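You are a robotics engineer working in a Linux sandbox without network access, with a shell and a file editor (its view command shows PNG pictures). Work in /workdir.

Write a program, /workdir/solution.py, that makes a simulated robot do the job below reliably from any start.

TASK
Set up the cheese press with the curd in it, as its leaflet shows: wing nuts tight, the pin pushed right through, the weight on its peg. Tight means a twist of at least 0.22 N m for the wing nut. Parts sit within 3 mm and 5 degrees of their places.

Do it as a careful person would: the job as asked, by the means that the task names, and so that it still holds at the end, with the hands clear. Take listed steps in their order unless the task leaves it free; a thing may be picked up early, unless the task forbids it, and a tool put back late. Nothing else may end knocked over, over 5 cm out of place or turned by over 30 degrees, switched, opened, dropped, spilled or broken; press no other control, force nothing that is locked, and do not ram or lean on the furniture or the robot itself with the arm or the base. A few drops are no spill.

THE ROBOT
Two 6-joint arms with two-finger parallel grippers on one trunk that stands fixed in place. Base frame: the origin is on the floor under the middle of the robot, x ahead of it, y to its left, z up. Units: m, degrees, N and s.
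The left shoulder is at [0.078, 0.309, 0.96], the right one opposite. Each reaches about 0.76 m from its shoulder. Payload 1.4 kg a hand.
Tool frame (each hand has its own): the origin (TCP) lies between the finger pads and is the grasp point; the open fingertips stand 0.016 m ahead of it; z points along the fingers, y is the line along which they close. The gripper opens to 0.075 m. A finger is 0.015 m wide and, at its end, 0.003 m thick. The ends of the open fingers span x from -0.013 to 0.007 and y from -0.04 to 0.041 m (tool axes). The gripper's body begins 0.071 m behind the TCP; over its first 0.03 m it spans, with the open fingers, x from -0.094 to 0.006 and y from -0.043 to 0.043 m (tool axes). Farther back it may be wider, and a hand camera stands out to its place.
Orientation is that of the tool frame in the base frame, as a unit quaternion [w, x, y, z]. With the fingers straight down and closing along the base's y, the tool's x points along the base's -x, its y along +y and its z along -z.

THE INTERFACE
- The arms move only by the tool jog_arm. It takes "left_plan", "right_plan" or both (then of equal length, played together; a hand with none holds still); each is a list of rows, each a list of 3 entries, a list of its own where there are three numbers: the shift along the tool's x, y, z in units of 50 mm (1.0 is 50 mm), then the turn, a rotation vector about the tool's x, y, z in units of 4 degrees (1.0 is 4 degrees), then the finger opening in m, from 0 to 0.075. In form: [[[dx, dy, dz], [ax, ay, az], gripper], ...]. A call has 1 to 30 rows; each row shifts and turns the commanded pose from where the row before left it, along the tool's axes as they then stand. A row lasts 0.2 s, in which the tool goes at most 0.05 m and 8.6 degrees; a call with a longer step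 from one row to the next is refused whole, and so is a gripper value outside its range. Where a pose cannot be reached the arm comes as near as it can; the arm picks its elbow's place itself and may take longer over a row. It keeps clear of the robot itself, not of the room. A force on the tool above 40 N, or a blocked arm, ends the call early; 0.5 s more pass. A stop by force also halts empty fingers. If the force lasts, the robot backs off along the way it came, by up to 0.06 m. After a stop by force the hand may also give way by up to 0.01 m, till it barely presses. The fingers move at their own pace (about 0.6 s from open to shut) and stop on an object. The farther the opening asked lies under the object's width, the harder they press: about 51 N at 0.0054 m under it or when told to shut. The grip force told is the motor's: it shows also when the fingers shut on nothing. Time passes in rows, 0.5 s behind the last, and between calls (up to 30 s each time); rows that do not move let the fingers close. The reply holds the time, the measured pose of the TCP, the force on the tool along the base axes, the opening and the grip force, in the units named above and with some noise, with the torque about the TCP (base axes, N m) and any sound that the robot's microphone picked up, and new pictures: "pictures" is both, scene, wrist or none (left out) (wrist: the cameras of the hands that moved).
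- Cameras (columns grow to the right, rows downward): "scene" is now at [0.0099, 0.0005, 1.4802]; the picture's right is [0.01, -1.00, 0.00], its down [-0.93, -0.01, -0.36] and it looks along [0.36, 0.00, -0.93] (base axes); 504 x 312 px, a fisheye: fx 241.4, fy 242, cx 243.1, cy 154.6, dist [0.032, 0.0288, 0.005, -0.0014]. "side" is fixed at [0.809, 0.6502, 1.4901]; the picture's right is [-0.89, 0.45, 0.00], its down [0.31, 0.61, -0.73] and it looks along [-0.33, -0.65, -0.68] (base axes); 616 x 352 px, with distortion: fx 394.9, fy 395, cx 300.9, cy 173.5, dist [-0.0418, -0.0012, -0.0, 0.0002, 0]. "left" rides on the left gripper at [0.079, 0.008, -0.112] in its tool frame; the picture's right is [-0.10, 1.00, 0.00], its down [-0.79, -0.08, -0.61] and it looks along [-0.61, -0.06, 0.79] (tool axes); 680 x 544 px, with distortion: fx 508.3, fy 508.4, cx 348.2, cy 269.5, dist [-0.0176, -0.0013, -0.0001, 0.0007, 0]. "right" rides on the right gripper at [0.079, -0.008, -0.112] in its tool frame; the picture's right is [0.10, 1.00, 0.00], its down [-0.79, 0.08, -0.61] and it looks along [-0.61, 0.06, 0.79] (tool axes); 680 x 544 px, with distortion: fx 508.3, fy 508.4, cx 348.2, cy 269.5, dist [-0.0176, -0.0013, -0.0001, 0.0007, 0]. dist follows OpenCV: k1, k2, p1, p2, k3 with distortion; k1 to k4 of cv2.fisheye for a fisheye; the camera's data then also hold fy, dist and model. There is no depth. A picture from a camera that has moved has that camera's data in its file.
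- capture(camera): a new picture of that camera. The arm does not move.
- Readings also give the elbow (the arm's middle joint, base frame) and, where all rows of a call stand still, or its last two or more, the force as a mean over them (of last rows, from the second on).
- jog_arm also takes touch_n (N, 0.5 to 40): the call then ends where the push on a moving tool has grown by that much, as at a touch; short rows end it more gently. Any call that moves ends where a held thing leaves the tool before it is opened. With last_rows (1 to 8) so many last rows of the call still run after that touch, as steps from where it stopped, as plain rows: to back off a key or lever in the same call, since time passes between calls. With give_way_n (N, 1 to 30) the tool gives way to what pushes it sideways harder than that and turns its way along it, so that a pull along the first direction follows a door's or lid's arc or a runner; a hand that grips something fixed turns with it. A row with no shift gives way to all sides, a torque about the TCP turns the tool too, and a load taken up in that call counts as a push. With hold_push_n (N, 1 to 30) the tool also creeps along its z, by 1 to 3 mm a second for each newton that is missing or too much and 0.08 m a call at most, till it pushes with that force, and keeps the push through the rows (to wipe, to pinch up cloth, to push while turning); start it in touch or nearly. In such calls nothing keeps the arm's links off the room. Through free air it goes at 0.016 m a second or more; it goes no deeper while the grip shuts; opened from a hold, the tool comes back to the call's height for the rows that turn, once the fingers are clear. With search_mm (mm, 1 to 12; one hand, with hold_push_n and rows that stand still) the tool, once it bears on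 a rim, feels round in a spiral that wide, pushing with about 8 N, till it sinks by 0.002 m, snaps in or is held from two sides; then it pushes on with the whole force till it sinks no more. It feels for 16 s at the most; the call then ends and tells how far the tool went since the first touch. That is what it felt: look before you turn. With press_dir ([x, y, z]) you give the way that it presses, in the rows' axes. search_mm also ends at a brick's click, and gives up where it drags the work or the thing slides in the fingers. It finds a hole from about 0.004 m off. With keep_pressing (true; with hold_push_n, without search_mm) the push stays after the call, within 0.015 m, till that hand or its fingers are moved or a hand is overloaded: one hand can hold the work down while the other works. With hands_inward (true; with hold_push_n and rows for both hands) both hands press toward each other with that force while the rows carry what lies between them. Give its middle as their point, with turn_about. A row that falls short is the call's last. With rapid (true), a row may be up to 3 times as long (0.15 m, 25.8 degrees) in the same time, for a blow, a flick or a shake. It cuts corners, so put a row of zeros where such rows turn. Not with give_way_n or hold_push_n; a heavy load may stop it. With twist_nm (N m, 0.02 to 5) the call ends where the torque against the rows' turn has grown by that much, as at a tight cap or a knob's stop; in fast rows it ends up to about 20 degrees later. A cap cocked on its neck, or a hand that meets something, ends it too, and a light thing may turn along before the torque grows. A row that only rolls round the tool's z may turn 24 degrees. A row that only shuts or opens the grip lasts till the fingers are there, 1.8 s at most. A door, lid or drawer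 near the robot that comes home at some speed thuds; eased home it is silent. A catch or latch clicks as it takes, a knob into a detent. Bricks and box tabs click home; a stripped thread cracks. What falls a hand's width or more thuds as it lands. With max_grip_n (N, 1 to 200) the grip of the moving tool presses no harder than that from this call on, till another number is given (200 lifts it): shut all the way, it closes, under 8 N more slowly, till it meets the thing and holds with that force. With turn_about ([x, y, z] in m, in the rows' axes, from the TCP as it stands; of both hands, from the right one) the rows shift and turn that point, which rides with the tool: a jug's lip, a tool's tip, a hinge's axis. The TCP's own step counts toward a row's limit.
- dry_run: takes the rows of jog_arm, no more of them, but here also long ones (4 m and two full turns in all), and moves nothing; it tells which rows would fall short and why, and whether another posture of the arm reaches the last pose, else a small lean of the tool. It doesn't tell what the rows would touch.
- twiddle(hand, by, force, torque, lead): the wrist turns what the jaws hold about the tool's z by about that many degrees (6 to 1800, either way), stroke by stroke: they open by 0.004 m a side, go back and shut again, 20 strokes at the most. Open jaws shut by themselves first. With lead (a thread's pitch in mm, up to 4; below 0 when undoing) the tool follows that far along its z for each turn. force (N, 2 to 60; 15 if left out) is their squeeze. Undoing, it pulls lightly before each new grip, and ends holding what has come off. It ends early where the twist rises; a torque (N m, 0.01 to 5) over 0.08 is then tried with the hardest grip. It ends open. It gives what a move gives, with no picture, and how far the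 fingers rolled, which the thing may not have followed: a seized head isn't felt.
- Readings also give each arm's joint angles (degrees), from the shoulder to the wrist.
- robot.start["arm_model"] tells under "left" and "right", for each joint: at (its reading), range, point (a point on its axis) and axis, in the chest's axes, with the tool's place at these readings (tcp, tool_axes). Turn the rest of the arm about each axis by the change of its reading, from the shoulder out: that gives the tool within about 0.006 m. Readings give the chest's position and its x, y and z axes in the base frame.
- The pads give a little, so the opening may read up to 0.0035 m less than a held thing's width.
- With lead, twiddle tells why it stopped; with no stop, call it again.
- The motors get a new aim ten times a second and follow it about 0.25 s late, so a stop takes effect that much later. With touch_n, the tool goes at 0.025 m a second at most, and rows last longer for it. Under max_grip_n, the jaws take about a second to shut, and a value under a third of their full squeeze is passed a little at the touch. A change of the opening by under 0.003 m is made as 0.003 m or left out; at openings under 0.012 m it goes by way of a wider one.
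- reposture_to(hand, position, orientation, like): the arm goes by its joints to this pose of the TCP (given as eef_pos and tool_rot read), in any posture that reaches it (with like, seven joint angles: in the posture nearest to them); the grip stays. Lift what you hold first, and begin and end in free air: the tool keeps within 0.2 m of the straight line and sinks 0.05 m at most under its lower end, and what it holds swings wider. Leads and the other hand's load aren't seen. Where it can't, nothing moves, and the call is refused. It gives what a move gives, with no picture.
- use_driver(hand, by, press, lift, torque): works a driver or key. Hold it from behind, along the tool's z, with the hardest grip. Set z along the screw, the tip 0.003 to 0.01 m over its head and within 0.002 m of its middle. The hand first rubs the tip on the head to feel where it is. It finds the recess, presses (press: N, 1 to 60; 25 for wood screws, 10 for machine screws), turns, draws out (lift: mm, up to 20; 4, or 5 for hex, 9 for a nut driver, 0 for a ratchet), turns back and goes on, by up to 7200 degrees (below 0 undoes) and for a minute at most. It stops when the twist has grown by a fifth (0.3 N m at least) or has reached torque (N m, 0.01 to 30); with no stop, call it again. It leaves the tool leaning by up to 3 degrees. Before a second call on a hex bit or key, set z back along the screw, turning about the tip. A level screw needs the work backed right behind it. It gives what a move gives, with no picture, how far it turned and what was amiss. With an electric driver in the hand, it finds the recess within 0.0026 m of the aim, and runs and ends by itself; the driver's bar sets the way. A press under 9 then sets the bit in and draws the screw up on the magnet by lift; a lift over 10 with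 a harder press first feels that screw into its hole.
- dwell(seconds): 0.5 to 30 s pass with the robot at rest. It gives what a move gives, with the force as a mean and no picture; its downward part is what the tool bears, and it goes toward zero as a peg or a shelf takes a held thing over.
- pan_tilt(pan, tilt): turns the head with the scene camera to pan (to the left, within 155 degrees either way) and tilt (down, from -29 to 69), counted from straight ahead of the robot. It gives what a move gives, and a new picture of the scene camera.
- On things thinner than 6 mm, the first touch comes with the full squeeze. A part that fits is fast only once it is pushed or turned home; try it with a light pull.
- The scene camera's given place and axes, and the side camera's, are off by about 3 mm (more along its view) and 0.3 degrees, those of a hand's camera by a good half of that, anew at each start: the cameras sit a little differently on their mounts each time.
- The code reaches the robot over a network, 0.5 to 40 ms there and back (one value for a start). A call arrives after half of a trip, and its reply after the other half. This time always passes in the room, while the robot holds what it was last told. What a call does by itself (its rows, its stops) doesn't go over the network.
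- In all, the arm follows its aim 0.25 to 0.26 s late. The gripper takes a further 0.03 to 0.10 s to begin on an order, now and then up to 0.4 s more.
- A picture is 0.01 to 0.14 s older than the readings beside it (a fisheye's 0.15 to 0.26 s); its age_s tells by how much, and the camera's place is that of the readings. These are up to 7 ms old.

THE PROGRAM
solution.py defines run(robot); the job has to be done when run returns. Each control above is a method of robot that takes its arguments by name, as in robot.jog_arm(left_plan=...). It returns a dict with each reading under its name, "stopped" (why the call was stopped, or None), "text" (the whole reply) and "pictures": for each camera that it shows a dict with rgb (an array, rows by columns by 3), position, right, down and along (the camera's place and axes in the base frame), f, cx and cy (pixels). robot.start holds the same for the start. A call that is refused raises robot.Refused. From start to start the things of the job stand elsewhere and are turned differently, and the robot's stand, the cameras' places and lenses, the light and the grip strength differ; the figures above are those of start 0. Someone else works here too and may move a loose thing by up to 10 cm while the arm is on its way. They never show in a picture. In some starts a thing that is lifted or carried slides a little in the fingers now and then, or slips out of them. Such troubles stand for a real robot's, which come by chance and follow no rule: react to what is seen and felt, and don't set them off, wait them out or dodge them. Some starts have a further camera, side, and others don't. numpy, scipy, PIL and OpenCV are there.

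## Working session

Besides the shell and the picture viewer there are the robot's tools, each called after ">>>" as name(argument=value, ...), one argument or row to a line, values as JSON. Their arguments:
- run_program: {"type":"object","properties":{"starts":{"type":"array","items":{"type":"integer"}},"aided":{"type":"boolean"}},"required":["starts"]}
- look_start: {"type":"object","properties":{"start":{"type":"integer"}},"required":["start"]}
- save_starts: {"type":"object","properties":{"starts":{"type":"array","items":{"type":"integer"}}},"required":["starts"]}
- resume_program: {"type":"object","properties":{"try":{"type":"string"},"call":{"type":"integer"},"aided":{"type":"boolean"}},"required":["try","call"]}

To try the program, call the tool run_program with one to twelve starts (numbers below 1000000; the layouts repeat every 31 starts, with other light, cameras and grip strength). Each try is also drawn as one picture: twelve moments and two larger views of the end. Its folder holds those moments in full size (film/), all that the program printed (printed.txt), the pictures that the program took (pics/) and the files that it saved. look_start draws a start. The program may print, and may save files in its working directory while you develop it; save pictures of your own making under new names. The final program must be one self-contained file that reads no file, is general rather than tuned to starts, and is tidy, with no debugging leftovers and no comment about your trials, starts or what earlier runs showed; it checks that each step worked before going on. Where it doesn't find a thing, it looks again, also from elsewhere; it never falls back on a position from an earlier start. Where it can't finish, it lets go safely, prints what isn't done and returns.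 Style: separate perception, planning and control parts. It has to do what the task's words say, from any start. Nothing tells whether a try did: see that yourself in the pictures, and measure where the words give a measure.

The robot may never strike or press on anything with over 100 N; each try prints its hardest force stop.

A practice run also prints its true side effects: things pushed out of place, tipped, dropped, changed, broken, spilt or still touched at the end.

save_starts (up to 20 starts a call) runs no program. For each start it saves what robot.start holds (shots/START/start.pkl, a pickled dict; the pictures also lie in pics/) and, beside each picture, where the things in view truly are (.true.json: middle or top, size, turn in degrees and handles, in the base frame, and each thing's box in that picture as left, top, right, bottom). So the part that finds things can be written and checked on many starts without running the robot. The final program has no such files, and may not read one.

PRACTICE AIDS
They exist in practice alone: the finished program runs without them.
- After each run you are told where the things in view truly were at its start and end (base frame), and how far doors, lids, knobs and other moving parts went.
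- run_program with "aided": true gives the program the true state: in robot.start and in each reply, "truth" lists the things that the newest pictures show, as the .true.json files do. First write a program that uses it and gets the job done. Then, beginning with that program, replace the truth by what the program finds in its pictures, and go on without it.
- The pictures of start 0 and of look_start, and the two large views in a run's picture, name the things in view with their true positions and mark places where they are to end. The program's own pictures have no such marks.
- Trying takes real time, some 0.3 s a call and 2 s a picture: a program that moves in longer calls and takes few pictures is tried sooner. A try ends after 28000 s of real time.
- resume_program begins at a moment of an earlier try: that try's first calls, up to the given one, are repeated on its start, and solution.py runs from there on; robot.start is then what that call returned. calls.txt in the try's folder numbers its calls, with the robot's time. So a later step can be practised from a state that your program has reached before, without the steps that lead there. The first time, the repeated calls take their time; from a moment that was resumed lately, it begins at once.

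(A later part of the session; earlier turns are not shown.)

```bash
cd /workdir && cat src/80_hands.py
```

```text
class Hands:
    """What the two hands can do with the things of a scene."""

    PARK = np.array([-22, 4, 98, 75, 90, 0]) * DEG

    def __init__(self, robot):
        self.rig, self.docking = Rig(robot), None
        self.arms = self.rig.arms
        self.scene = Scene({hand: arm.limb for hand, arm in self.arms.items()})

    def space(self, arm, **options):
        return Space(self.scene, arm.hand, self.rig.postures(), **options)

    def partner(self, arm):
        return self.arms[other_than(arm.hand)]

    def move(self, arm, joints, close=()):
        """Goes round what is in the way."""
        probes, ends, detours = hand_probes(arm.opening or arm.gap, self.scene.held(arm.hand)), (arm.joints(), joints), []
        space = self.space(arm, close=[*close, *self.nearby(arm, probes)])
        for _ in range(3):
            if stops := space.route(*ends, probes, detours=detours):
                return self.rig.travel(arm, stops)
            detours = [stop for end in ends for stop in space.detours(end, probes)]
        raise Trouble(f"the {arm.hand} arm finds no free way")

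    def nearby(self, arm, probes):
        points = carry(arm.tool(), probes)
        return [thing for thing in self.scene.things if thing.parent not in HANDS
                and thing.shape.distance(carry(inverse(thing.pose()), points)).min() < 0.01]

    def park(self, *arms):
        for arm in arms or self.arms.values():
            if effort(arm.joints(), self.PARK) > 0.15:
                self.move(arm, self.PARK)

    def parked(self):
        """The postures of the arms when they are out of each other's way."""
        return {hand: Posture(arm.limb, self.PARK, 0, WIDE_OPEN) for hand, arm in self.arms.items()}

    # ---- Looking ----

    def look_round(self, count):
        """Pictures of the whole table from both hands, taken from above whatever may stand on it."""
        scene, views = self.scene, []
        cells = np.pad(scene.cells(0.03), ((0, 0), (0, 1)), constant_values=TABLE_TOP + 0.02)
        middle = np.mean([board.middle()[1] for board in scene.all("board")])
        for hand, arm in self.arms.items():
            arm.opening = WIDE_OPEN
            own = cells[((cells[:, 1] - middle) * arm.limb.side > -0.12) & (cells[:, 0] < 0.77)]
            for joints in survey_postures(self.space(arm), self.rig.lenses[hand], own, arm.joints(), count, scene.rng):
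                with contextlib.suppress(Trouble):
                    self.move(arm, joints)
                    views.append(self.rig.look(hand))
            self.park(arm)
        return views

    def watch(self, arm, points, eyes, distances, later=(), screens=()):
        """Takes the hand's camera to where it shows the points, across the way in which the eyes look."""
        probes = hand_probes(WIDE_OPEN)
        if self.space(arm).room(arm.joints()[None], probes)[0] < 0.02:
            self.park(arm)
        arm.opening, screens = WIDE_OPEN, [*screens, *self.partner(arm).posture.bodies()]
        for joints in viewpoints(self.space(arm, later=later), self.rig.lenses[arm.hand], points, screens, eyes,
                                 self.scene.rng, distances)[:10]:
            if self.space(arm).route(arm.joints(), joints, probes, [0.018]):
                try:
                    self.move(arm, joints)
                    return True
                except Trouble:
                    self.park(arm)
        return False

    def looks(self, thing, radius):
        """Yields views of a thing and of this much room round it: from two sides, and then from three.

        The mould is not looked at from beside its wall, since that does not show which end is open.
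        """
        middle, views = thing.middle(), []
        arm = min(self.arms.values(), key=lambda arm: (bool(self.scene.held(arm.hand)), norm(arm.chain.foot - middle)))
        self.park(self.partner(arm))
        points = np.vstack([carry(thing.pose(), at_most(thing.shape.sparse, 24)[0]),
                            middle + grid(*[both(radius / 2)] * 2, [0])])
        screens = [(t.shape, t.pose(self.rig.postures())) for t in self.scene.besides(thing) if t.kind != "board"]
        far = 0.2 + 0.6 * (radius + thing.shape.reach)
        eyes = 2 * list(middle + thing.pose()[:3, :2].T) if thing.kind == "mould" else []
        for count in range(3):
            if self.watch(arm, points, eyes, (far, far + 0.1), screens=screens):
                views.append(self.rig.look(arm.hand))
                eyes.append(views[-1].pose()[:3, 3])
            if count and views:
                yield views

    def inspect(self, thing, radius):
        """Looks for a thing within a radius of where it was."""
        return any(self.scene.locate(thing, views, radius) for views in self.looks(thing, radius))

    def examine(self, seat):
        """Looks whether a part that is not known to be elsewhere is in its seat.

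        If it does not show, one that might be fast there is forgotten rather than pulled at.
        """
        scene = self.scene
        seat.thing = thing = Thing(seat.kind, seat.guesses[0], seat.spread)
        thing.assume(thing.guess, seat.spread, scene.all(seat.host)[0], seat.foci.mean(axis=0))
        if sum(other.kind == seat.kind for other in scene.besides(thing)) == COUNTS[seat.kind]:
            return False
        found = any(scene.discover(thing, seat.guesses, views)
                    for views in self.looks(thing.parent if seat.host == "lever" else thing, 0.04))
        if not found and seat.kind in ("nut", "pin"):
            scene.things = scene.besides(thing)
        return found

    # ---- Taking and letting go ----

    def track(self, arm, thing):
        """Looks at a thing in front of the hand; False if it is no longer there."""
        views = [self.rig.look(arm.hand)]
        if thing.parent:
            self.scene.catch(*self.scene.all("base"), views, self.scene.press())
        return self.scene.catch(thing, views) > 0.33

    def reach_for(self, arm, thing, take):
        """Brings the open fingers round a thing; False if it is no longer where it was."""
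        def tool():
            return thing.pose() @ take.take

        def miss(short):
            return norm(carry(arm.tool(), stroke.focus) - carry(stroke.before(tool(), short), stroke.focus))

        if not self.scene.held(other_than(arm.hand)):
            self.park(self.partner(arm))
        arm.opening = take.pinch.opening
        self.move(arm, arm.reaching(tool() @ shift(-Z * BACK)), [thing])
        if not self.track(arm, thing):
            return False
        thing.recentre()
        stroke = Stroke(arm.chain, tool(), tool()[:3, 2], grid([0], both(arm.opening / 2), [FINGERTIP]), 0.028)
        for allowed in np.linspace(2, 4, 8) * MM:
            self.rig.stroke(arm, stroke, tool(), stroke.length)
            if not self.track(arm, thing):
                return False
            if miss(stroke.length) < allowed + MM:
                near = allowed + max(take.pinch.width - 0.025, 0) / 20
                self.rig.stroke(arm, stroke, tool())
                if near < miss(0) < near + 0.003:
                    self.rig.settle(arm, tool())
                arrived = miss(0) < near
                if not self.track(arm, thing) or miss(0) < allowed + arrived * take.pinch.width / 15:
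                    return True
                self.rig.glide(arm, stroke.before(tool(), BACK))
        raise Trouble(f"the fingers do not get round the {thing.kind}")

    def holds(self, arm):
        """Whether the hand's camera shows its part between the fingers."""
        thing = self.scene.held(arm.hand)
        return self.scene.catch(thing, [self.rig.look(arm.hand)], [thing]) > 0.25

    def seize(self, arm, thing, take):
        tool = arm.tool()
        self.rig.grip(arm, 0, SQUEEZE.get(thing.kind, 25))
        take.attach(thing, tool, arm.gap)

    def pick(self, thing, take):
        """Takes a thing and lifts it; False if it is no longer where it was."""
        arm = self.arms[take.hand]
        self.scene.failed_takes.append(thing.pose() @ take.take)
        there = self.reach_for(arm, thing, take)
        if there:
            tool, lying = arm.tool(), thing.pose()
            self.seize(arm, thing, take)
            arm.burden = BURDEN.get(thing.kind, 0)
            self.rig.advance(arm, Z * BACK, 0.008)
            if not self.holds(arm) or carry(thing.local(), thing.pivot)[2] > 0.006:
                self.rig.glide(arm, shift(Z * 0.003) @ tool)
                thing.assume(lying, FREE)
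                self.let_go(arm)
                raise Trouble(f"the {thing.kind} is not in the hand as it should be")
        self.scene.failed_takes.pop()
        return there

    def let_go(self, arm, in_air=False):
        """Eases the grip, opens the fingers a little and draws them back; what is to fall straight is let go at once."""
        width, arm.burden = arm.gap, 0
        if not in_air:
            self.rig.relax(arm)
        for spare in (0.003, 0.006, 0.009, 0.016) if width > 0.04 and not in_air else (0.016,):
            self.rig.grip(arm, min(WIDE_OPEN, width + spare))
        self.rig.advance(arm, -0.035 * arm.tool()[:3, 2], 0.007)

    def put_down(self, arm, stage):
        thing = self.scene.held(arm.hand)
        costs = stage.table(self.space(arm, close=self.scene.press()), inverse(thing.local())[None], arm.gap)[0]
        if costs.min() == np.inf:
            raise Trouble(f"the {thing.kind} cannot be put down as it is held")
        pose = stage.poses[np.argmin(costs)]
        tool = shift(-Z * 0.002) @ pose @ inverse(thing.local())
        self.move(arm, arm.reaching(shift(Z * 0.032) @ tool), [thing])
        stroke = Stroke(arm.chain, tool, -Z, carry(thing.local(), thing.shape.middle)[None], 0.016)
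        self.rig.stroke(arm, stroke, tool, stroke.length)
        self.scene.follow([self.rig.look(arm.hand)], [thing])
        self.rig.stroke(arm, stroke, shift(-Z * 0.002) @ pose @ inverse(thing.local()))
        thing.assume(pose, FREE)
        self.let_go(arm)

    def drag(self, base, take, way, after):
        """Pulls the base by a rod, unless it is no longer where it was."""
        arm = self.arms[take.hand]
        if not self.reach_for(arm, base, take):
            return
        self.rig.grip(arm, 0, SQUEEZE["base"])
        last = shift(way) @ arm.tool()
        path = arm.line(arm.tool(), last, 0.008)
        extras = [arm.exerting(joints, 5 * unit(way), arm.chain.tool(joints)[:3, 3]) for joints in path]
        self.rig.send({arm: arm.glide_rows(path, extras) + arm.still(1)}, may_stop=True)
        base.assume(levelled(shift((arm.tool() - last)[:3, 3]) @ after), LEVEL)
        self.let_go(arm)

    # ---- Fitting parts ----

    def dock(self, arm, seat):
        scene, seat.tried = self.scene, True
        self.docking = Docking(self.space(arm, close=scene.press()), scene.held(arm.hand), scene.all(seat.host)[0],
                               seat, arm.gap)
        return self.docking

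    def present(self, arm, seat):
        """Brings the held part in front of its seat."""
        docking = self.dock(arm, seat)
        self.move(arm, arm.reaching(docking.tool(seat.depth + 0.02)), self.scene.press())
        if not self.holds(arm):
            raise Trouble(f"the {docking.thing.kind} has slipped")
        self.rig.glide(arm, docking.tool(seat.depth + 0.015))
        self.attend(arm)
        self.cross_check(arm)

    def attend(self, arm, *earlier):
        """Brings the other hand's camera to where it sees the part meet its fit, but not as in the earlier views."""
        scene, docking, postures, watcher = self.scene, self.docking, self.rig.postures(), self.partner(arm)
        last = docking.tool(docking.drop)
        later = np.nan_to_num(arm.chain.solve(np.array([last, last @ shift(-Z * 0.035)])))
        screens = [(t.shape, t.pose(postures)) for t in scene.press() + [docking.thing]]
        eyes = [arm.limb.camera.pose(postures)[:3, 3]] + 2 * [view.pose()[:3, 3] for view in earlier]
        for last_try in (False, False, True):
            watching = self.watch(watcher, docking.sights(scene.press()), eyes, (0.22, 0.48), later, screens)
            docking.eyes = HANDS if watching else [arm.hand]
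            with contextlib.suppress(() if last_try else Trouble):
                return self.measure(14)
            eyes.append(watcher.limb.camera.pose(self.rig.postures())[:3, 3])

    def cross_check(self, arm):
        """Watches the part from a second side, since one camera cannot tell how far off it is."""
        watcher = self.partner(arm)
        if watcher.hand in self.docking.eyes:
            earlier = self.rig.look(watcher.hand)
            self.attend(arm, earlier)
            self.scene.triangulate(self.docking.thing, earlier, [self.rig.look(hand) for hand in self.docking.eyes])

    def measure(self, reach=8):
        """Looks how the held part stands to its seat."""
        scene, thing = self.scene, self.docking.thing
        views = [self.rig.look(hand) for hand in self.docking.eyes]
        things, doubts = scene.press() + [thing], scene.shifting(self.docking.host) + [thing]
        scene.follow(views, doubts, things, (reach, reach // 2))
        for doubted in doubts:
            if scene.catch(doubted, views, things) < (0.45 if doubted.kind == "base" else 0.22):
                raise Trouble(f"the {doubted.kind} is not where it should be")
        scene.follow(views, things, things, (3, 3))
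        return self.docking.errors(self.rig.postures())

    def enter(self, arm):
        """Lines the part up in front of its fit and makes the stroke that brings it in."""
        def tool():
            return shift(docking.trim) @ docking.tool(max(seat.depth - seat.entry, docking.drop - 0.5 * MM))

        docking, seat = self.docking, self.docking.seat
        stroke = Stroke(arm.chain, tool(), -docking.way(), carry(docking.thing.local(), seat.foci), seat.entry + 0.011)
        self.rig.stroke(arm, stroke, tool(), seat.entry + 0.011)
        self.measure()
        for allowed in np.linspace(1, 1.8, 4) * MM + norm(docking.trim):
            self.rig.stroke(arm, stroke, tool(), seat.entry + 0.007)
            if self.measure()[1] < allowed:
                break
        self.rig.stroke(arm, stroke, tool())
        if seat.push:
            self.rig.scrub(arm, tool(), stroke.focus, stroke.way, seat.push)

    def sink(self, arm):
        """Works the part along its fit for as long as it goes, only a little at a time till it is surely in."""
        docking, depth = self.docking, self.docking.seat.depth
        last, (lift, aside, _) = depth + 0.5 * MM, self.measure()
        while docking.drop + 0.0015 < lift < last - MM and aside < docking.leeway(lift, 0.003):
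            bite, size = (0.06, 1) if lift < depth - 0.004 else (0.007, 0.8)
            self.rig.ease(arm, docking.tool(lift), docking.tool(max(docking.drop - 0.003, lift - bite)), 0.003, size)
            last, (lift, aside, _) = lift, self.measure()
        return lift, aside

    def insert(self, arm):
        """Brings the part in, as far as it is to go before it is let go."""
        depth, end = self.docking.seat.depth, self.docking.drop
        for count, allowed in enumerate(np.linspace(1.8, 3, 8) * MM):
            if count in (2, 5):
                self.cross_check(arm)
            self.enter(arm)
            lift, aside = self.sink(arm)
            if lift < end + np.clip((depth - end) / 5, 0.002, 0.006) and aside < self.docking.leeway(lift, allowed):
                return
            self.docking.missed(self.rig.postures(), self.scene.rng)
            self.back_out(arm)
        raise Trouble(f"the {self.docking.thing.kind} does not go into its place")

    def back_out(self, arm):
        docking, depth = self.docking, self.docking.seat.depth
        if docking.thing.kind == "pin" and docking.errors(self.rig.postures())[0] < depth - 0.003:
            self.wriggle(arm, depth)
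        lift, aside, _ = docking.errors(self.rig.postures())
        if lift < depth + 0.01 and aside < 0.02:
            self.rig.advance(arm, docking.way() * (depth + 0.012 - lift))

    def leave(self, arm):
        """Lets go of a part in its seat, and looks whether it stays there."""
        docking, self.docking = self.docking, None
        docking.settle(self.rig.postures())
        try:
            self.let_go(arm, docking.drop > 0)
        except Trouble:
            self.park(self.partner(arm), arm)
        if not self.scene.confirm(docking.thing, [self.rig.look(hand) for hand in docking.eyes]):
            raise Trouble(f"the {docking.thing.kind} does not sit well")
        docking.seat.thing = docking.thing

    # ---- The curd ----

    def peer(self, arm, curd):
        """Looks down into the mould; tells the ways from the curd to the mould's axis and to that of the press."""
        scene, mould, (base,) = self.scene, curd.parent, self.scene.all("base")
        rim = carry(mould.pose() @ symmetries("mould"), np.array([27, 0, 36]) * MM)
        if self.watch(arm, rim, [], (0.19, 0.27), screens=[(mould.shape, mould.pose())]):
            views = [self.rig.look(arm.hand)]
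            scene.catch(base, views, scene.press())
            scene.follow(views, [base, mould.parent, mould], scene.press())
            curd.assume(seat_of("curd").pose, spread_of([3, 3, 0.1], 0.1), mould)
            scene.catch(curd, views, scene.press())
        return ([mould.middle(), carry(base.pose(), X * PRESS_AXIS * MM)] - curd.middle()) * [1, 1, 0]

    def nudge(self, curd, take, vector):
        """Slides the curd by its top."""
        arm, tool = self.arms[take.hand], curd.pose() @ take.take
        arm.opening = take.pinch.opening
        tool = shift(Z * (carry(curd.pose(), take.pinch.point) - carry(tool, hand_probes(arm.opening)).min(axis=0))) @ tool
        self.move(arm, arm.reaching(shift(Z * 0.04) @ tool), self.scene.press())
        stroke = Stroke(arm.chain, tool, -Z, Z[None] * FINGERTIP, 0.016)
        for short in (stroke.length, 0.004):
            self.rig.stroke(arm, stroke, tool, short)
        self.rig.rub(arm, tool, vector)
        self.rig.advance(arm, Z * 0.035)

    # ---- The pin ----

    def wriggle_rows(self, arm, push):
        lift = self.docking.errors(self.rig.postures())[0]
        return arm.wriggle_rows(self.docking.tool(lift), self.docking.pose(lift)[:3, 3], -push * self.docking.way())

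    def wriggle(self, arm, end):
        """Twists the pin along its tight fit to a lift, or as far as it goes; a plain push would shove the press.

        Tells the last lift at which the pin has been seen in line with its hole.
        """
        lift, aside, _ = self.measure()
        sense, lifts = 1 if end < self.docking.seat.depth else -1, [np.inf]
        while aside < np.interp(self.docking.seat.depth - lift, [0.001, 0.004], [0.002, 0.004]):
            lifts.append(lift)
            if sense * (lift - end) < 0 or len(lifts) > 4 and sense * (lifts[-4] - lift) < MM:
                break
            self.rig.send({arm: self.wriggle_rows(arm, sense * PIN_PUSH)})
            lift, aside, _ = self.measure()
        self.rig.relax(arm)
        return lifts[-1]

    def start_pin(self, arm):
        """Brings the pin through the first cheek of the fork, up to the lever."""
        for count in range(8):
            if count in (2, 5):
                self.cross_check(arm)
            self.enter(arm)
            if self.wriggle(arm, AT_LEVER) < self.docking.seat.depth - 0.004:
                return
            self.docking.missed(self.rig.postures(), self.scene.rng)
            self.back_out(arm)
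        raise Trouble("the pin does not find the hole in the fork")

    def thread_lever(self, arm):
        """The other hand holds the lever level, and shifts it to and fro till the pin finds its hole."""
        def level(shifts):
            lowered = shift(np.outer(shifts, X) - Z * MM) @ turn(-Y * 1.2 * DEG, seat.foci[0])
            return bridge.pose() @ seat.pose @ lowered @ inverse(lever.local())

        helper, (lever,), bridge = self.partner(arm), self.scene.all("lever"), self.docking.host
        seat = seat_of("lever")
        take = Levelling(self.scene, self.rig.postures(), helper.hand).best(arm.joints())
        if not self.reach_for(helper, lever, take):
            raise Trouble("the lever is not in its fork")
        try:
            self.rig.grip(helper, 0, 10)
            lever.assume(inverse(helper.tool()) @ lever.pose(), spread_of(0.6, 0.3), helper.hand, seat.foci[0])
            self.scene.follow([self.rig.look(helper.hand)], [lever])
            for sweep in np.minimum(np.arange(7) * 0.75, 3) * MM:
                self.rig.settle(helper, level([0])[0])
                centres = helper.centres(level(sweep * np.sin(np.linspace(0, 2 * np.pi, 24))))
                self.rig.send({arm: self.wriggle_rows(arm, PIN_PUSH), helper: helper.hum_rows(centres, 0.9)})
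                if self.measure()[0] < IN_LEVER:
                    break
        finally:
            threaded = self.docking.errors(self.rig.postures())[0] < IN_LEVER
            lever.assume(seat.pose if threaded else seat.tipping @ seat.pose, PINNED if threaded else seat.spread,
                         bridge, seat.foci[0])
            self.let_go(helper)

    def work_pin(self, arm):
        """Works the pin on through the lever and into the second cheek, as far as that goes well."""
        with contextlib.suppress(Trouble):
            for _ in range(3):
                if self.docking.errors(self.rig.postures())[0] > IN_LEVER:
                    with contextlib.suppress(Trouble):
                        self.thread_lever(arm)
                    self.attend(arm)
                if self.wriggle(arm, IN_CHEEK) < IN_SPAN:
                    break

    def insert_pin(self, arm):
        pin = self.docking.thing
        pin.assume(pin.local(), spread_of(0.7, [0.6, 2, 0.6]), arm.hand, pin.pivot)
        self.start_pin(arm)
        pin.assume(pin.local(), spread_of(0.7, [0.6, 1, 0.6]), arm.hand, pin.pivot)
        self.work_pin(arm)

    def resume_pin(self, seat, take):
        """Takes a pin that still stands far out of the fork by its head again, and works it on."""
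        arm, pin = self.arms[take.hand], seat.thing
        if self.reach_for(arm, pin, take):
            self.seize(arm, pin, take)
            pin.assume(pin.local(), spread_of(0.7, 0.6), arm.hand, pin.pivot)
            try:
                self.dock(arm, seat)
                self.attend(arm)
                self.work_pin(arm)
            finally:
                self.docking = None
                pin.assume(pin.pose(self.rig.postures()), LOCATED)
                self.let_go(arm)

    def squeeze_pin(self, seat, take):
        """Presses the pin home between the fingers, which puts no load on the press."""
        arm, bridge, lift = self.arms[take.hand], seat.thing.parent, seat.lift()
        if self.reach_for(arm, bridge, take):
            tool = arm.tool()
            try:
                self.rig.grip(arm, take.pinch.width + 0.002, 200)
                for closed in np.arange(0.002, lift + 0.011, 0.004):
                    arm.opening = take.pinch.width - closed
                    self.rig.glide(arm, shift(bridge.pose()[:3, 1] * min(closed - 0.002, lift) / 2) @ tool)
            finally:
                bridge.assume(seat_of("bridge").pose, SEATED, bridge.parent, bridge.pivot)
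                self.let_go(arm)

    # ---- The wing nuts ----

    def screw(self, nut, take, angle):
        """One stroke on a nut; True once it is down on the bridge and tight."""
        arm, rig = self.arms[take.hand], self.rig
        if not self.reach_for(arm, nut, take):
            raise Trouble("the nut is not on its rod")
        rig.grip(arm, 0, 200 if by_tips(take) and thread_left(nut) < LAST_TURN else 20)
        if arm.gap < take.pinch.width - 0.006:
            self.let_go(arm)
            return False
        start, gap, axis = arm.tool(), thread_left(nut), pose_of(nut.parent.pose()[:3, :3], nut.pose()[:3, 3])
        tight = rig.wind(arm, axis, angle, (7.4 if gap > LAST_TURN else 3.5) * DEG, 0.2) and gap < 2 * LAST_TURN
        if tight:
            rig.grip(arm, 0, 200)
            rig.relax(arm)
            tight = rig.wind(arm, axis, 18 * DEG, 0.8 * DEG, FIRM_TWIST)
        turned = -rotation_vector(arm.tool() @ inverse(start))[2]
        turned = (turned + np.pi / 2) % (2 * np.pi) - np.pi / 2
        nut.assume(nut.local() @ shift(-Z * turned * PITCH * MM / (2 * np.pi)) @ turn(-Z * turned), ON_THREAD, nut.parent)
        self.let_go(arm)
        self.track(arm, nut)
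        return tight

    # ---- The weight ----

    def swing_lever(self, weight, take, vector):
        """Takes the weight's load off the lever, and shifts both sideways."""
        arm, lever = self.arms[take.hand], weight.parent
        if self.reach_for(arm, weight, take):
            tool = shift(vector + Z * MM) @ arm.tool() @ shift(Y * carry(inverse(arm.tool()), weight.middle()))
            try:
                self.rig.grip(arm, 0, SQUEEZE["weight"])
                arm.burden = BURDEN["weight"]
                self.rig.ease(arm, arm.tool(), tool, MM, 1.2)
                self.rig.ease(arm, tool, shift((tool - arm.tool())[:3, 3] * [0.8, 0.8, 0]) @ tool, MM, 1.2)
            finally:
                lever.assume(seat_of("lever").pose, PINNED, lever.parent, lever.pivot)
                self.let_go(arm)

    # ---- After a mishap ----

    def disengage(self):
        """Takes the hands away from whatever they touch; a part that is still held stays in its hand."""
        for arm in sorted(self.arms.values(), key=lambda arm: bool(self.scene.held(arm.hand))):
            thing = self.scene.held(arm.hand)
            with contextlib.suppress(Trouble):
                if thing and not self.holds(arm) and arm.gap < 0.003:
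                    self.scene.things.remove(thing)
                    self.let_go(arm)
                elif thing and self.docking:
                    self.docking.eyes = [arm.hand]
                    self.back_out(arm)
                elif not thing and not arm.opening:
                    self.let_go(arm)
            with contextlib.suppress(Trouble):
                self.park(arm)
        self.docking = None
        self.park()

    def unload(self, arm):
        """Puts the held part on a free place: as it should stand if that can be done, else as it is held."""
        thing = self.scene.held(arm.hand)
        mover = Mover(self.scene, self.rig.postures(), thing)
        try:
            self.put_down(arm, mover.staging())
        except Trouble:
            if not thing.parent:
                raise
            self.put_down(arm, mover.as_held())
```

```bash
cd /workdir && cat src/70_rig.py; cat dev/x_run.py dev/harness.py
```

```text
# ======================================================================================
# Control
# ======================================================================================

class Friction:
    """By how much each joint's command has to pass its aim: a droop, and a lead the way it is heading."""

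    def __init__(self):
        self.value = np.array([[0, -0.2, -0.2, 0, 0, 0], [0.43, 1.1, 1.05, 0.8, 0.82, 0.88]]).T * DEG
        self.doubt = np.tile(np.diag([0.3, 0.2]) ** 2, (6, 1, 1))

    def wander(self, share):
        self.doubt += min(share, 1) * np.diag([0.2, 0.07]) ** 2

    def learn(self, heading, lag, noise):
        """Takes in what the joints lag behind after a move, or after a hum without heading; noise is in degrees."""
        self.wander(0.08)
        rows = np.c_[np.abs(heading) if heading.any() else np.ones(6), heading]
        spread = (self.doubt @ rows[..., None])[..., 0]
        gain = spread / (np.sum(spread * rows, axis=1) + noise ** 2)[:, None]
        self.value += gain * np.clip(lag, -1.5 * DEG, 1.5 * DEG)[:, None]
        self.doubt -= gain[:, :, None] * spread[:, None]

    def droop(self):
        return self.value[:, 0]

    def lead(self):
        return self.value[:, 1].clip(0.15 * DEG, 2.2 * DEG)


class Stroke:
    """The last stretch to a pose of the tool.

    Friction lets a joint that hardly moves stop anywhere. So the hand turns a little while its foci
    go straight along the way: then every joint keeps moving, and the stroke ends alike each time.
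    """

    LEAST = np.array([0.6, 1.4, 1.4, 1.1, 1.1, 1.1]) * DEG
    TURNS = grid(*[np.linspace(-4, 4, 13) * DEG] * 3)

    def __init__(self, chain, tool, way, foci, length):
        self.way, self.focus, self.length, self.turn = way, foci.mean(axis=0), length, self.TURNS
        last, first, farthest = (chain.solve(self.before(tool, length * count)) for count in range(3))
        aside = norm(np.cross(np.cross(self.TURNS[:, None], spin(tool, foci - self.focus)), way)).max(axis=1)
        moves = np.minimum(np.abs(last - first), np.sign(last - first) * (first - farthest))
        costs = (np.sum(np.clip(1 - moves / self.LEAST, 0, 1.3) ** 2, axis=1) + (aside / 0.003) ** 2
                 + (norm(self.TURNS) / (14 * DEG)) ** 2 + 9 * (chain.spare(farthest) < 2 * DEG))
        self.turn = self.TURNS[np.argmin(np.nan_to_num(costs, nan=np.inf))]

    def before(self, tool, distance):
        """The tool's pose that far before the end."""
        return shift(-self.way * distance) @ turn(-self.turn * distance / self.length, carry(tool, self.focus)) @ tool


class Arm:
    """Turns wanted joint angles into rows.

    Friction keeps each joint behind its command, so the command leads by that much. A hum shakes the
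    joints free of it, which lets a part find its own way along a fit.
    """

    STIFFNESS = np.array([80, 80, 80, 10, 10, 10.0])
    HUM = np.array([2.7, 2.4, -2.2, -2.7, 2.8, 2.7])

    def __init__(self, start, hand):
        self.hand, self.limb, self.friction = hand, Limb(start, hand), Friction()
        self.chain, self.reckoned = self.limb.chain, self.limb.reckoned
        self.heading, self.play = np.zeros(6), np.zeros(6)
        self.opening, self.burden, self.posture = WIDE_OPEN, 0, None
        self.note(start)
        self.rest_command()

    def note(self, reading):
        read = self.reckoned.solve(read_tool(reading, self.hand))
        told = np.array(reading[self.hand + "_joint angles"])[Chain.JOINTS] * DEG
        read = read if np.abs(read - told).max() < DEG else told
        last, self.gap = self.posture, reading[self.hand + "_finger_gap"]
        self.posture = Posture(self.limb, read, self.play, self.gap)
        if last:
            error, moved = self.posture.error, effort(last.read, read)
            error.centre = last.error.centre * np.exp(-(moved / 0.8) ** 2)
            error.value = error.centre + (last.error.value - last.error.centre) * np.exp(-moved / 1.5)
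            self.friction.wander(moved)

    def rest_command(self):
        """After a stop the robot's command is where the arm stands."""
        self.command = self.posture.read.copy()
        self.command_pose = self.reckoned.tool(self.command)

    def joints(self):
        return self.posture.joints()

    def tool(self):
        return self.posture.pose()

    def reaching(self, tools):
        joints = self.chain.solve(tools)
        if np.min(self.chain.spare(joints)) < -2 * DEG:
            raise Trouble(f"the {self.hand} arm does not reach")
        return joints

    def as_far_as(self, tools, spare):
        """Postures for a run of poses, up to the first that leaves the joints less than this to spare."""
        path = self.chain.solve(tools)
        return path[np.logical_and.accumulate(self.chain.spare(path) > spare)]

    def line(self, first, last, step):
        """Postures a step apart on the hand's straight way from one pose to another."""
        length = max(norm((last - first)[:3, 3]), 0.1 * norm(rotation_vector(last @ inverse(first))))
        return self.reaching(between(first, last, np.linspace(0, 1, int(length / step) + 2)[1:]))

    def exerting(self, joints, force, at, torque=(0, 0, 0)):
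        """The extra lead with which the arm exerts a force at a point, and a torque."""
        return self.chain.screws(joints).T @ np.r_[force, np.cross(at, force) + torque] / self.STIFFNESS

    def command_for(self, joints, heading):
        """The command that brings the joints to these true angles, each heading this way or standing."""
        self.heading, self.play = heading, np.where(heading, heading, self.play)
        self.aim = joints - self.limb.bend(joints - self.joints() + self.posture.read, self.play) - self.posture.error.value
        return (self.aim + self.friction.droop() + self.friction.lead() * heading
                + self.exerting(joints, Z * self.burden, self.chain.tool(joints)[:3, 3]))

    def rows_to(self, command, least=1):
        """Rows from the present command to a new one."""
        command, count = command.clip(*(self.chain.limits + [0.01, -0.01]).T), least
        while True:
            poses = self.reckoned.tool(np.linspace(self.command, command, count + 1))
            poses[0] = self.command_pose
            steps = inverse(poses[:-1]) @ poses[1:]
            shifts, turns = steps[:, :3, 3], rotation_vector(steps)
            size = max(norm(shifts).max() / 0.048, norm(turns).max() / (8.3 * DEG))
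            if size <= 1:
                break
            count = max(count + 1, int(count * size))
        self.command, self.command_pose = command, poses[-1]
        return [[(s / 0.05).tolist(), (t / (4 * DEG)).tolist(), self.opening] for s, t in zip(shifts, turns)]

    def glide_rows(self, path, extras=None):
        """Rows through true joint angles; extras are added to the lead."""
        rows, reached = [], self.joints()
        for joints, extra in zip(path, np.zeros(len(path)) if extras is None else extras):
            moving = np.abs(joints - reached) > 0.08 * DEG
            rows += self.rows_to(self.command_for(joints, np.sign(joints - reached) * moving) + extra)
            reached = np.where(moving, joints, reached)
        return rows + self.still(1)

    def stroke_rows(self, first, last):
        """Rows that bring the joints to rest at one posture and then, all together, to another."""
        heading = np.sign(last - first)
        rows = self.glide_rows([first]) + self.rows_to(self.command_for(first, heading))
        return rows + self.rows_to(self.command_for(last, heading), 3) + self.still(2)

    def centres(self, tools):
        """The commands about which the arm hums to be at these poses."""
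        self.play = np.zeros(6)
        return np.array([self.command_for(joints, np.zeros(6)) for joints in self.reaching(tools)])

    def hum_rows(self, centres, size, to_come=0):
        """Rows that shake about each command in turn; that fades unless there are more beats to come."""
        beats = to_come + np.arange(len(centres))[::-1]
        shakes = np.outer(np.minimum(size, 0.45 + 0.11 * beats) * (-1) ** beats, self.HUM * self.friction.lead())
        return [row for command in (*(centres + shakes), centres[-1]) for row in self.rows_to(command)]

    def wriggle_rows(self, tool, centre, force):
        """Rows that keep up a force at a point while the hand twists to and fro about the force's line."""
        angles = 15 * DEG * np.tile([0.5, 1, 0.5, 0, -0.5, -1, -0.5, 0], 3)
        path = self.reaching(turn(unit(force) * angles[:, None], centre) @ tool)
        return self.glide_rows(path, [self.exerting(joints, force, centre) for joints in path])

    def scrub_rows(self, joints, heading, focus, way, push, sideways):
        """Rows that keep pushing along the way while a sideways force of these sizes goes round."""
        across = unit(np.cross(way, Z if abs(way[2]) < 0.7 else X))
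        forces = push * way + sideways[:, None] * (rotation(way * np.arange(len(sideways))[:, None] * 60 * DEG) @ across)
        command = self.command_for(joints, heading * [0, 1, 1, 0, 0, 0])
        return [row for force in forces for row in self.rows_to(command + self.exerting(joints, force, focus))]

    def learn(self, noise):
        """To be called after a move through free air."""
        self.friction.learn(self.heading, self.aim - self.posture.read, noise)

    def still(self, count):
        return [[[0, 0, 0], [0, 0, 0], self.opening]] * count


class Rig:
    """The robot's calls, with the latest readings kept in the arms."""

    def __init__(self, robot):
        self.robot, self.reading = robot, robot.start
        self.arms = {hand: Arm(robot.start, hand) for hand in HANDS}
        self.lenses = {hand: Lens(robot.start["pictures"][hand]) for hand in HANDS}

    def postures(self):
        return {hand: arm.posture for hand, arm in self.arms.items()}

    def note(self, reading):
        self.reading = reading
        for arm in self.arms.values():
            arm.note(reading)

    def send(self, plans, may_stop=False, **options):
        """Plays the rows of one arm, or of both together; tells why the robot ended them early, if it did."""
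        count = max(map(len, plans.values()))
        plans = {arm: rows + arm.still(count - len(rows)) for arm, rows in plans.items()}
        for first in range(0, count, 30):
            call = {arm.hand + "_plan": rows[first:first + 30] for arm, rows in plans.items()}
            try:
                self.note(self.robot.jog_arm(**call, pictures="none", **options))
                reason = self.reading["stopped"] or "out of reach" in self.reading["text"] and "out of reach"
            except self.robot.Refused as refusal:
                reason = str(refusal)
            if reason:
                for arm in plans:
                    arm.rest_command()
                    self.anchor(arm)
                if not may_stop:
                    raise Trouble(f"a move was stopped: {reason}")
                return reason
        return ""

    def anchor(self, arm):
        """Rows only tell steps. This gives the robot the pose itself from which the next ones are meant to start."""
        x, y, z, w = Rotation.from_matrix(arm.command_pose[:3, :3]).as_quat()
        with contextlib.suppress(self.robot.Refused):
            self.note(self.robot.reposture_to(hand=arm.hand, position=arm.command_pose[:3, 3].tolist(),
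                                              orientation=[w, x, y, z], like=np.insert(arm.command / DEG, 2, 0).tolist()))

    def ease(self, arm, first, last, step=0.003, size=1.0):
        """A straight move that gives way to a light touch."""
        shares = np.r_[np.linspace(0, 1, len(arm.line(first, last, step)) + 1)[1:], np.ones(7)]
        centres = arm.centres(between(first, last, shares))
        for beats in np.array_split(np.arange(len(shares)), 1 + (len(shares) - 1) // 28):
            self.send({arm: arm.hum_rows(centres[beats], size, len(shares) - 1 - beats[-1])})

    def settle(self, arm, tool):
        """A short and exact move through free air."""
        for _ in range(3):
            self.ease(arm, arm.tool(), tool, 0.003, 1.2)
            arm.learn(0.15)
            if norm((arm.tool() - tool)[:3, 3]) < MM:
                break

    def travel(self, arm, stops):
        """A long move through free air, which slows down at its end."""
        last = stops[-2] if len(stops) > 1 else arm.joints()
        ease = min(0.5, 0.04 / (effort(last, stops[-1]) + 1e-9))
        self.send({arm: arm.glide_rows([*stops[:-1], stops[-1] + (last - stops[-1]) * ease, stops[-1]])})
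        if np.abs(arm.friction.droop() + arm.aim - arm.posture.read)[:3].max() > 1.2 * DEG:
            self.anchor(arm)
            arm.friction.wander(1)
        arm.learn(0.5)

    def glide(self, arm, tool, step=0.008):
        """A straight move of the hand."""
        self.send({arm: arm.glide_rows(arm.line(arm.tool(), tool, step)) + arm.still(1)})

    def advance(self, arm, vector, step=0.005):
        """Shifts the hand by a vector, or as much of it as the arm reaches."""
        tools = shift(np.linspace(0, vector, int(norm(vector) / step) + 2)[1:]) @ arm.tool()
        self.send({arm: arm.glide_rows(arm.as_far_as(tools, -2 * DEG)) + arm.still(1)})

    def stroke(self, arm, stroke, tool, short=0):
        """Makes the stroke to a pose, or rehearses it in free air, ending this far short of the pose."""
        run_up = np.array([stroke.before(tool, short + distance) for distance in np.linspace(0, stroke.length, 6)])
        last = arm.reaching(run_up[0])
        self.send({arm: arm.stroke_rows(arm.as_far_as(run_up, -2 * DEG)[-1], last)})
        if short:
            arm.learn(0.1)

    def scrub(self, arm, tool, focus, way, push):
        """Rubs a part round on the rim that it has met, so that it slips into the fit."""
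        self.send({arm: arm.scrub_rows(arm.reaching(tool), arm.heading, carry(tool, focus), way, push,
                                      np.linspace(0.9, 1.3, 12))})

    def rub(self, arm, tool, vector):
        """Rests the fingertips lightly on a thing, and pulls more and more till they have shifted by the vector."""
        def bear(joints, heading, pull):
            extra = arm.exerting(joints, pull * unit(vector) - 1.7 * Z, carry(tool, Z * FINGERTIP))
            self.send({arm: arm.rows_to(arm.command_for(joints, heading) + extra, 2) + arm.still(1)})
            return carry(arm.tool(), Z * FINGERTIP) @ unit(vector)

        first = bear(arm.reaching(tool), arm.heading, 0)
        aim = arm.reaching(shift(vector) @ arm.tool())
        towards = np.clip((aim - arm.joints()) / (0.1 * DEG), -1, 1)
        for newtons in np.arange(0.2, 2.6, 0.15):
            if bear(aim, towards, newtons) - first > norm(vector):
                break
        self.relax(arm)

    def wind(self, arm, axis, angle, step, twist):
        """Turns the hand clockwise about an axis, following a thread; True if it meets this twist on the way."""
        centre, way = axis[:3, 3], -axis[:3, 2]
        turns = way * np.linspace(0, angle, int(angle / step) + 2)[1:, None]
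        path = arm.as_far_as(shift(turns * PITCH * MM / (2 * np.pi)) @ turn(turns, centre) @ arm.tool(), 2 * DEG)
        rows = arm.glide_rows(path, [arm.exerting(joints, way, centre) for joints in path])
        return "torque" in self.send({arm: rows}, may_stop=True, twist_nm=twist)

    def grip(self, arm, opening, force=None):
        arm.opening = opening
        self.send({arm: arm.still(3)}, **({"max_grip_n": force} if force else {}))

    def relax(self, arm):
        """Stops pressing on what the hand touches."""
        self.send({arm: arm.rows_to(arm.command_for(arm.joints(), np.zeros(6)))})

    def look(self, hand):
        picture = self.robot.capture(camera=hand)["pictures"][hand]
        return View(picture, self.arms[hand].limb.camera, self.postures())

    def look_from_head(self, pan, tilt):
        self.note(self.robot.pan_tilt(pan=pan, tilt=tilt))
        self.note(self.robot.dwell(seconds=0.5))
        picture = self.robot.capture(camera="scene")["pictures"]["scene"]
        return View(picture, Frame(read_camera(picture), spread_of(4, 0.35)), self.postures())
UNTIL = 99
def run(robot):
    job, label, extra = begin(robot); steps = job.steps()[:UNTIL]; Job.TRIES = 3
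    while job.done < len(steps) and job.attempt(*steps[job.done]):
        job.done += 1; checkpoint(f'{job.done}{steps[job.done - 1][0].split()[-1]}')
    say('END', job.done, 'of', len(steps), 'mishaps', job.mishaps)


# ---------------- dev harness ----------------
import pickle, sys, types, os, time, glob, io
np.set_printoptions(suppress=True, precision=1, linewidth=200)
_G = globals(); _PIN = dict(PINCHES, N=NUT_PINCHES, L=LEVELLING_PINCHES)
class _P(pickle.Pickler):
    def persistent_id(self, o):
        if isinstance(o, type) and _G.get(o.__name__) is o and o.__module__ == __name__: return ('g', o.__name__)
        if o is pose_of: return ('g', 'pose_of')
        if isinstance(o, Shape) and o in SHAPES.values(): return ('s', next(k for k, v in SHAPES.items() if v is o))
        if isinstance(o, Pinch): return ('p', *next((k, v.index(o)) for k, v in _PIN.items() if o in v))
        if o is _S.get('robot'): return ('r',)
        if isinstance(o, Sheet): return ('n',)
class _U(pickle.Unpickler):
    def persistent_load(self, p):
        return _G[p[1]] if p[0] == 'g' else SHAPES[p[1]] if p[0] == 's' else _PIN[p[1]][p[2]] if p[0] == 'p' else _S.get('robot') if p[0] == 'r' else None
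_S = {'n': 0, 'robot': object()}
def _vget(v):
    return dict(lens=v.lens, camera=v.camera, postures=v.postures, png=cv2.imencode('.png', v.rgb, [cv2.IMWRITE_PNG_COMPRESSION, 1])[1])
def _vset(v, d):
    l = d['lens']; rgb = cv2.imdecode(d['png'], 1)
    View.__init__(v, dict(rgb=rgb, f=1, cx=0, cy=0), d['camera'], {}); v.lens, v.postures = l, d['postures']
View.__getstate__, View.__setstate__ = _vget, _vset
Table.__getstate__ = lambda t: {k: v for k, v in t.__dict__.items() if k not in ('sheet', 'blue')}
def dump(o, path):
    with open(path, 'wb') as f: _P(f).dump(o)
def undump(path):
    with open(path, 'rb') as f: return _U(f).load()
def now(): return _S['job'].rig.reading['t']
_print = print
def say(*a):
    with open('log.txt', 'a') as f: _print(f'{now():.0f}', *a, file=f)
    if a and a[0] == 'END': _print(*a, flush=True)
def print(*a, **k): say('!!', *a) if 'job' in _S and not k else _print(*a, **k)
def checkpoint(label, **extra):
    job = _S['job']; job.rig.note(job.rig.robot.dwell(seconds=0.5)); job.rig.reading = {k: v for k, v in job.rig.reading.items() if k != 'pictures'}
    dump((job, label, extra), f'ck_{now():.1f}_{label}.pkl'); say('== CK', label, 'call', job.rig.calls, 'cpu %.0f' % time.process_time())
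class Tap:
    def __init__(s, robot): s._r = robot; s.start = robot.start; s.Refused = robot.Refused
    def __getattr__(s, name):
        def call(**k):
            r = getattr(s._r, name)(**k); rig = _S['job'].rig; rig.calls = getattr(rig, 'calls', 0) + 1
            tr = {t['name']: np.array(t['centre']) for t in r.get('truth') or []}
            if 'cheese curd' in tr and 'cheese mould' in tr and norm((d := (tr['cheese curd'] - tr['cheese mould']) / MM)[:2]) < 15 and str(d) != _S.get('curd'):
                _S['curd'] = str(d); say('  TRUE curd', d, 'mould', tr['cheese mould'] / MM)
            notes = [l for l in r.get('text', '').split('\n') if (l.split(':')[0] not in r or isinstance(r[l.split(':')[0]], str)) and l.strip() and 'stops so far' not in l]
            if notes and name != 'capture': say('  NOTE', name, ' | '.join(notes)[:400].replace('; the commanded pose is now the measured one', ''), *[r[h + '_wrist_torque'] for h in HANDS if 'twist_nm' in k and h + '_plan' in k])
            return r
        return call
def begin(robot):
    robot = _S['robot'] = Tap(robot); t = robot.start['t']
    if t < 0.01:
        _S['job'] = Job(robot); return _S['job'], None, {}
    start = os.getcwd().split('_start')[-1].split('_')[0]
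    found = sorted((abs(float(os.path.basename(p).split('_')[1]) - t) > 0.2, -os.path.getmtime(p), p) for p in glob.glob(f'/workdir/runs/*_start{start}*/ck_*.pkl'))
    for bad, _, path in found:
        job, label, extra = undump(path)
        off = max(norm(np.array(job.rig.reading[h + '_eef_pos']) - robot.start[h + '_eef_pos']) for h in HANDS)
        if off < 0.002 or bad: break
    print('resume', path, t, 'off %.1f mm' % (off / MM)); assert not bad
    fresh = seats()
    for a, b in zip(fresh, job.seats): a.thing, a.tried = b.thing, getattr(b, 'tried', False)
    for a in job.rig.arms.values():
        if not hasattr(a, 'friction'): a.friction, a.play = Friction(), np.zeros(6)
    for x in job.scene.things: x.shape = x.shape if x.parent in HANDS and x.kind == 'curd' else SHAPES[x.kind]
    job.scene.__dict__.setdefault("failed_takes", []); job.seats = fresh; _S['job'] = job
    job.rig.calls = min((abs(float(c[1]) - t), int(c[0])) for c in map(str.split, open(os.path.dirname(path) + '/calls.txt')) if c[3] == 'dwell')[1]
    return job, label, extra
_follow = Scene.follow
def _logged(self, views, free, seen=None, reaches=(8, 4, 3)):
    if 'job' not in _S: return _follow(self, views, free, seen, reaches)
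    before = [t.middle(views[-1].postures) for t in free]
    _follow(self, views, free, seen, reaches)
    if free and _S.get('log', True) and not (seen and len(free) > 1 and reaches != (3, 3)):
        _S['n'] += 1; t = free[-1]; dump((self, views, free, seen, reaches), f'v{_S["n"]:03d}.pkl')
        _S['last'] = f'v{_S["n"]} {t.kind} fit ' + '/'.join('%.2f' % self.fit(t, [v]) for v in views)
        if not seen or len(free) == 1: say(' ', _S['last'], 'moved', (t.middle(views[-1].postures) - before[-1]) / MM)
Scene.follow = _logged
_catch = Scene.catch
def _caught(self, thing, views, seen=None):
    if 'job' not in _S: return _catch(self, thing, views, seen)
    before = thing.middle(views[-1].postures); log, _S['log'] = _S.get('log', True), False
    r = _catch(self, thing, views, seen); _S['log'] = log
    if (len(views) > 1 or seen and thing.kind == 'base') and r > 0.5 and norm(thing.middle(views[-1].postures) - before) < 0.0015: return r
    _S['n'] += 1; dump((self, views, [thing], seen, ()), f'v{_S["n"]:03d}.pkl')
    say(f'  v{_S["n"]} catch {thing.kind} {r:.2f} moved', (thing.middle(views[-1].postures) - before) / MM); return r
Scene.catch = _caught
def trace(cls, name, show):
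    f = getattr(cls, name)
    def g(self, *a, **k):
        r = f(self, *a, **k); s = show(self, r, *a, **k)
        if s: say(s)
        return r
    setattr(cls, name, g)
def _tools(h): return ' '.join(f'{k[0]}{(a.joints() / DEG).round().astype(int)}' for k, a in h.arms.items())
trace(Hands, 'measure', lambda s, r, *a, **k: f'  {_S["last"]} lift {r[0]/MM:.1f}/{s.docking.seat.depth/MM:.0f} aside {s.docking.offsets(s.rig.postures())[1].ravel()/MM} tilt {r[2]/DEG:.1f} inhand {s.docking.thing.error.value[:3]/MM}{s.docking.thing.error.value[3:]/DEG} base {s.scene.all("base")[0].error.value[[0, 1, 5]] / [MM, MM, DEG]}')
trace(Scene, 'confirm', lambda s, r, t, v: f'confirm {t.kind} {r} fit {s.fit(t, v):.2f} local {t.local()[:3, 3] / MM}')
trace(Levelling, 'best', lambda s, r, q: f'level {r.hand} pinch {LEVELLING_PINCHES.index(r.pinch)} cost {r.cost:.1f} with gap {s.table(q[None]).min():.1f}')
trace(Turning, 'take', lambda s, r, nut: f'turn {r[0].hand} pinch {NUT_PINCHES.index(r[0].pinch)} cost {r[0].cost * r[1] - 8:.1f} tilt {angle_between(r[0].take[:3, 2], -Z)/DEG:.0f} angle {r[1]/DEG:.0f}')
trace(Rig, 'settle', lambda s, r, arm, tool: f'    settle {(arm.tool() - tool)[:3, 3]/MM}')
trace(Rig, 'grip', lambda s, r, a, o, f=None: f'  grip {a.hand} gap {a.gap/MM:.1f} force {s.reading[a.hand + "_gripper_force"]}' if o == 0 else '')
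trace(Mover, 'plan', lambda s, r, g: f'plan {s.kind} {r[0].hand} pinch {PINCHES[s.kind].index(r[0].pinch)} cost {r[0].cost:.1f} tilt {angle_between((s.thing.pose() @ r[0].take)[:3, 2], -Z)/DEG:.0f}' + ('' if r[1].exact else ' -> stage'))
trace(Hands, 'inspect', lambda s, r, t, rad: f'inspect {t.kind} {r} at {t.middle()/MM} yaw {np.arctan2(t.pose()[1,0], t.pose()[0,0])/DEG:.1f} tilt {angle_between(t.pose()[:3,2], Z)/DEG:.1f}')
trace(Drag, 'grasp', lambda s, r, p, rod, way, after: r.hand and f'drag {r.hand} rod {rod/MM:.0f} way {way/MM} cost {r.cost:.1f} z {r.pinch.point[2]/MM:.0f} from {s.base.pose()[:2,3]/MM} {np.arctan2(s.base.pose()[1,0], s.base.pose()[0,0])/DEG:.1f} to {after[:2,3]/MM} {np.arctan2(after[1,0], after[0,0])/DEG:.1f}')
trace(Hands, 'reach_for', lambda s, r, arm, t, take: f'  reach {r} miss {(inverse(t.pose() @ take.take) @ arm.tool())[:3, 3] / MM}')
trace(Rig, 'stroke', lambda s, r, arm, st, tool, short=0: f'    stroke {short/MM:.0f} miss {(carry(arm.tool(), st.focus) - carry(st.before(tool, short), st.focus))/MM}')
trace(Hands, 'screw', lambda s, r, nut, take, a: f'screw {r} angle {a/DEG:.0f} gap {nut.local()[2,3]/MM - BRIDGE_TOP:.2f}')
trace(Rig, 'wind', lambda s, r, arm, *a: f'    wind {r} read {s.reading[arm.hand + "_wrist_torque"][2]} q6 {arm.joints()[5] / DEG:.1f}')
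trace(Rig, 'scrub', lambda s, r, *a: '    scrub')
trace(Scene, 'review', lambda s, r, v: 'review ' + ', '.join(f'{t.kind} {(t.middle()/MM).round().astype(int)} {s.fit(t, v):.2f}' for t in s.loose() if t.kind != 'board'))
trace(Hands, 'watch', lambda s, r, *a, **k: '' if r else '  NO VIEWPOINT')
import traceback as _tb
def _where(self): return self.args[0] + ' <' + '>'.join(f.name for f in _tb.extract_tb(self.__traceback__)[2:] if f.name != 'g') + '>'
Trouble.__str__ = _where
trace(Scene, 'discover', lambda s, r, t, g, v: f'discover {t.kind} {r} views {len(v)} fit {s.fit(t, v):.2f} tint {s.tint(t, v):.2f} local {t.local()[:3, 3] / MM}')
_anchor = Rig.anchor
def _anchored(self, arm):
    before, lag = arm.tool(), arm.friction.droop() + arm.aim - arm.posture.read; _anchor(self, arm)
    say(f'    anchor {arm.hand} moved', (arm.tool() - before)[:3, 3] / MM, 'lag', lag[:3] / DEG, (arm.friction.droop() + arm.aim - arm.posture.read)[:3] / DEG)
Rig.anchor = _anchored
trace(Job, 'take_round', lambda s, r, part, p: f'round {part.kind} {r.hand} width {r.pinch.width / MM:.1f} cost {r.cost:.1f} tilt {angle_between((part.pose() @ r.take)[:3, 2], -Z)/DEG:.0f}')
trace(Rig, 'glide', lambda s, r, arm, *a: 0.03 < arm.opening < arm.gap - 0.001 and f'    closing {arm.opening / MM:.1f} gap {arm.gap / MM:.1f} force {s.reading[arm.hand + "_gripper_force"]}')
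trace(Hands, 'examine', lambda s, r, seat: r and seat.kind == 'weight' and f'weight aside {carry(inverse(seat.thing.parent.parent.parent.pose()), seat.thing.middle()) / MM}')
Error.centre = np.zeros(6)
_tri = Scene.triangulate
def _trid(self, thing, earlier, views):
    d = _S['job'].hands.docking; p = views[-1].postures; a = np.r_[d.offsets(p)[1][0] + d.offsets(p)[0][0] * d.seat.way]; t = p[thing.parent].pose()
    _tri(self, thing, earlier, views); m = thing.middle(p); w = next(v for v in views if v.camera is earlier.camera) if len(views) > 1 else views[0]
    say('  cross', _S['last'], f'angle {angle_between(earlier.pose()[:3, 3] - m, w.pose()[:3, 3] - m) / DEG:.0f} from', a / MM, 'to', (d.offsets(p)[1][0] + d.offsets(p)[0][0] * d.seat.way) / MM, 'tool', (p[thing.parent].pose() - t)[:3, 3] / MM)
Scene.triangulate = _trid
```

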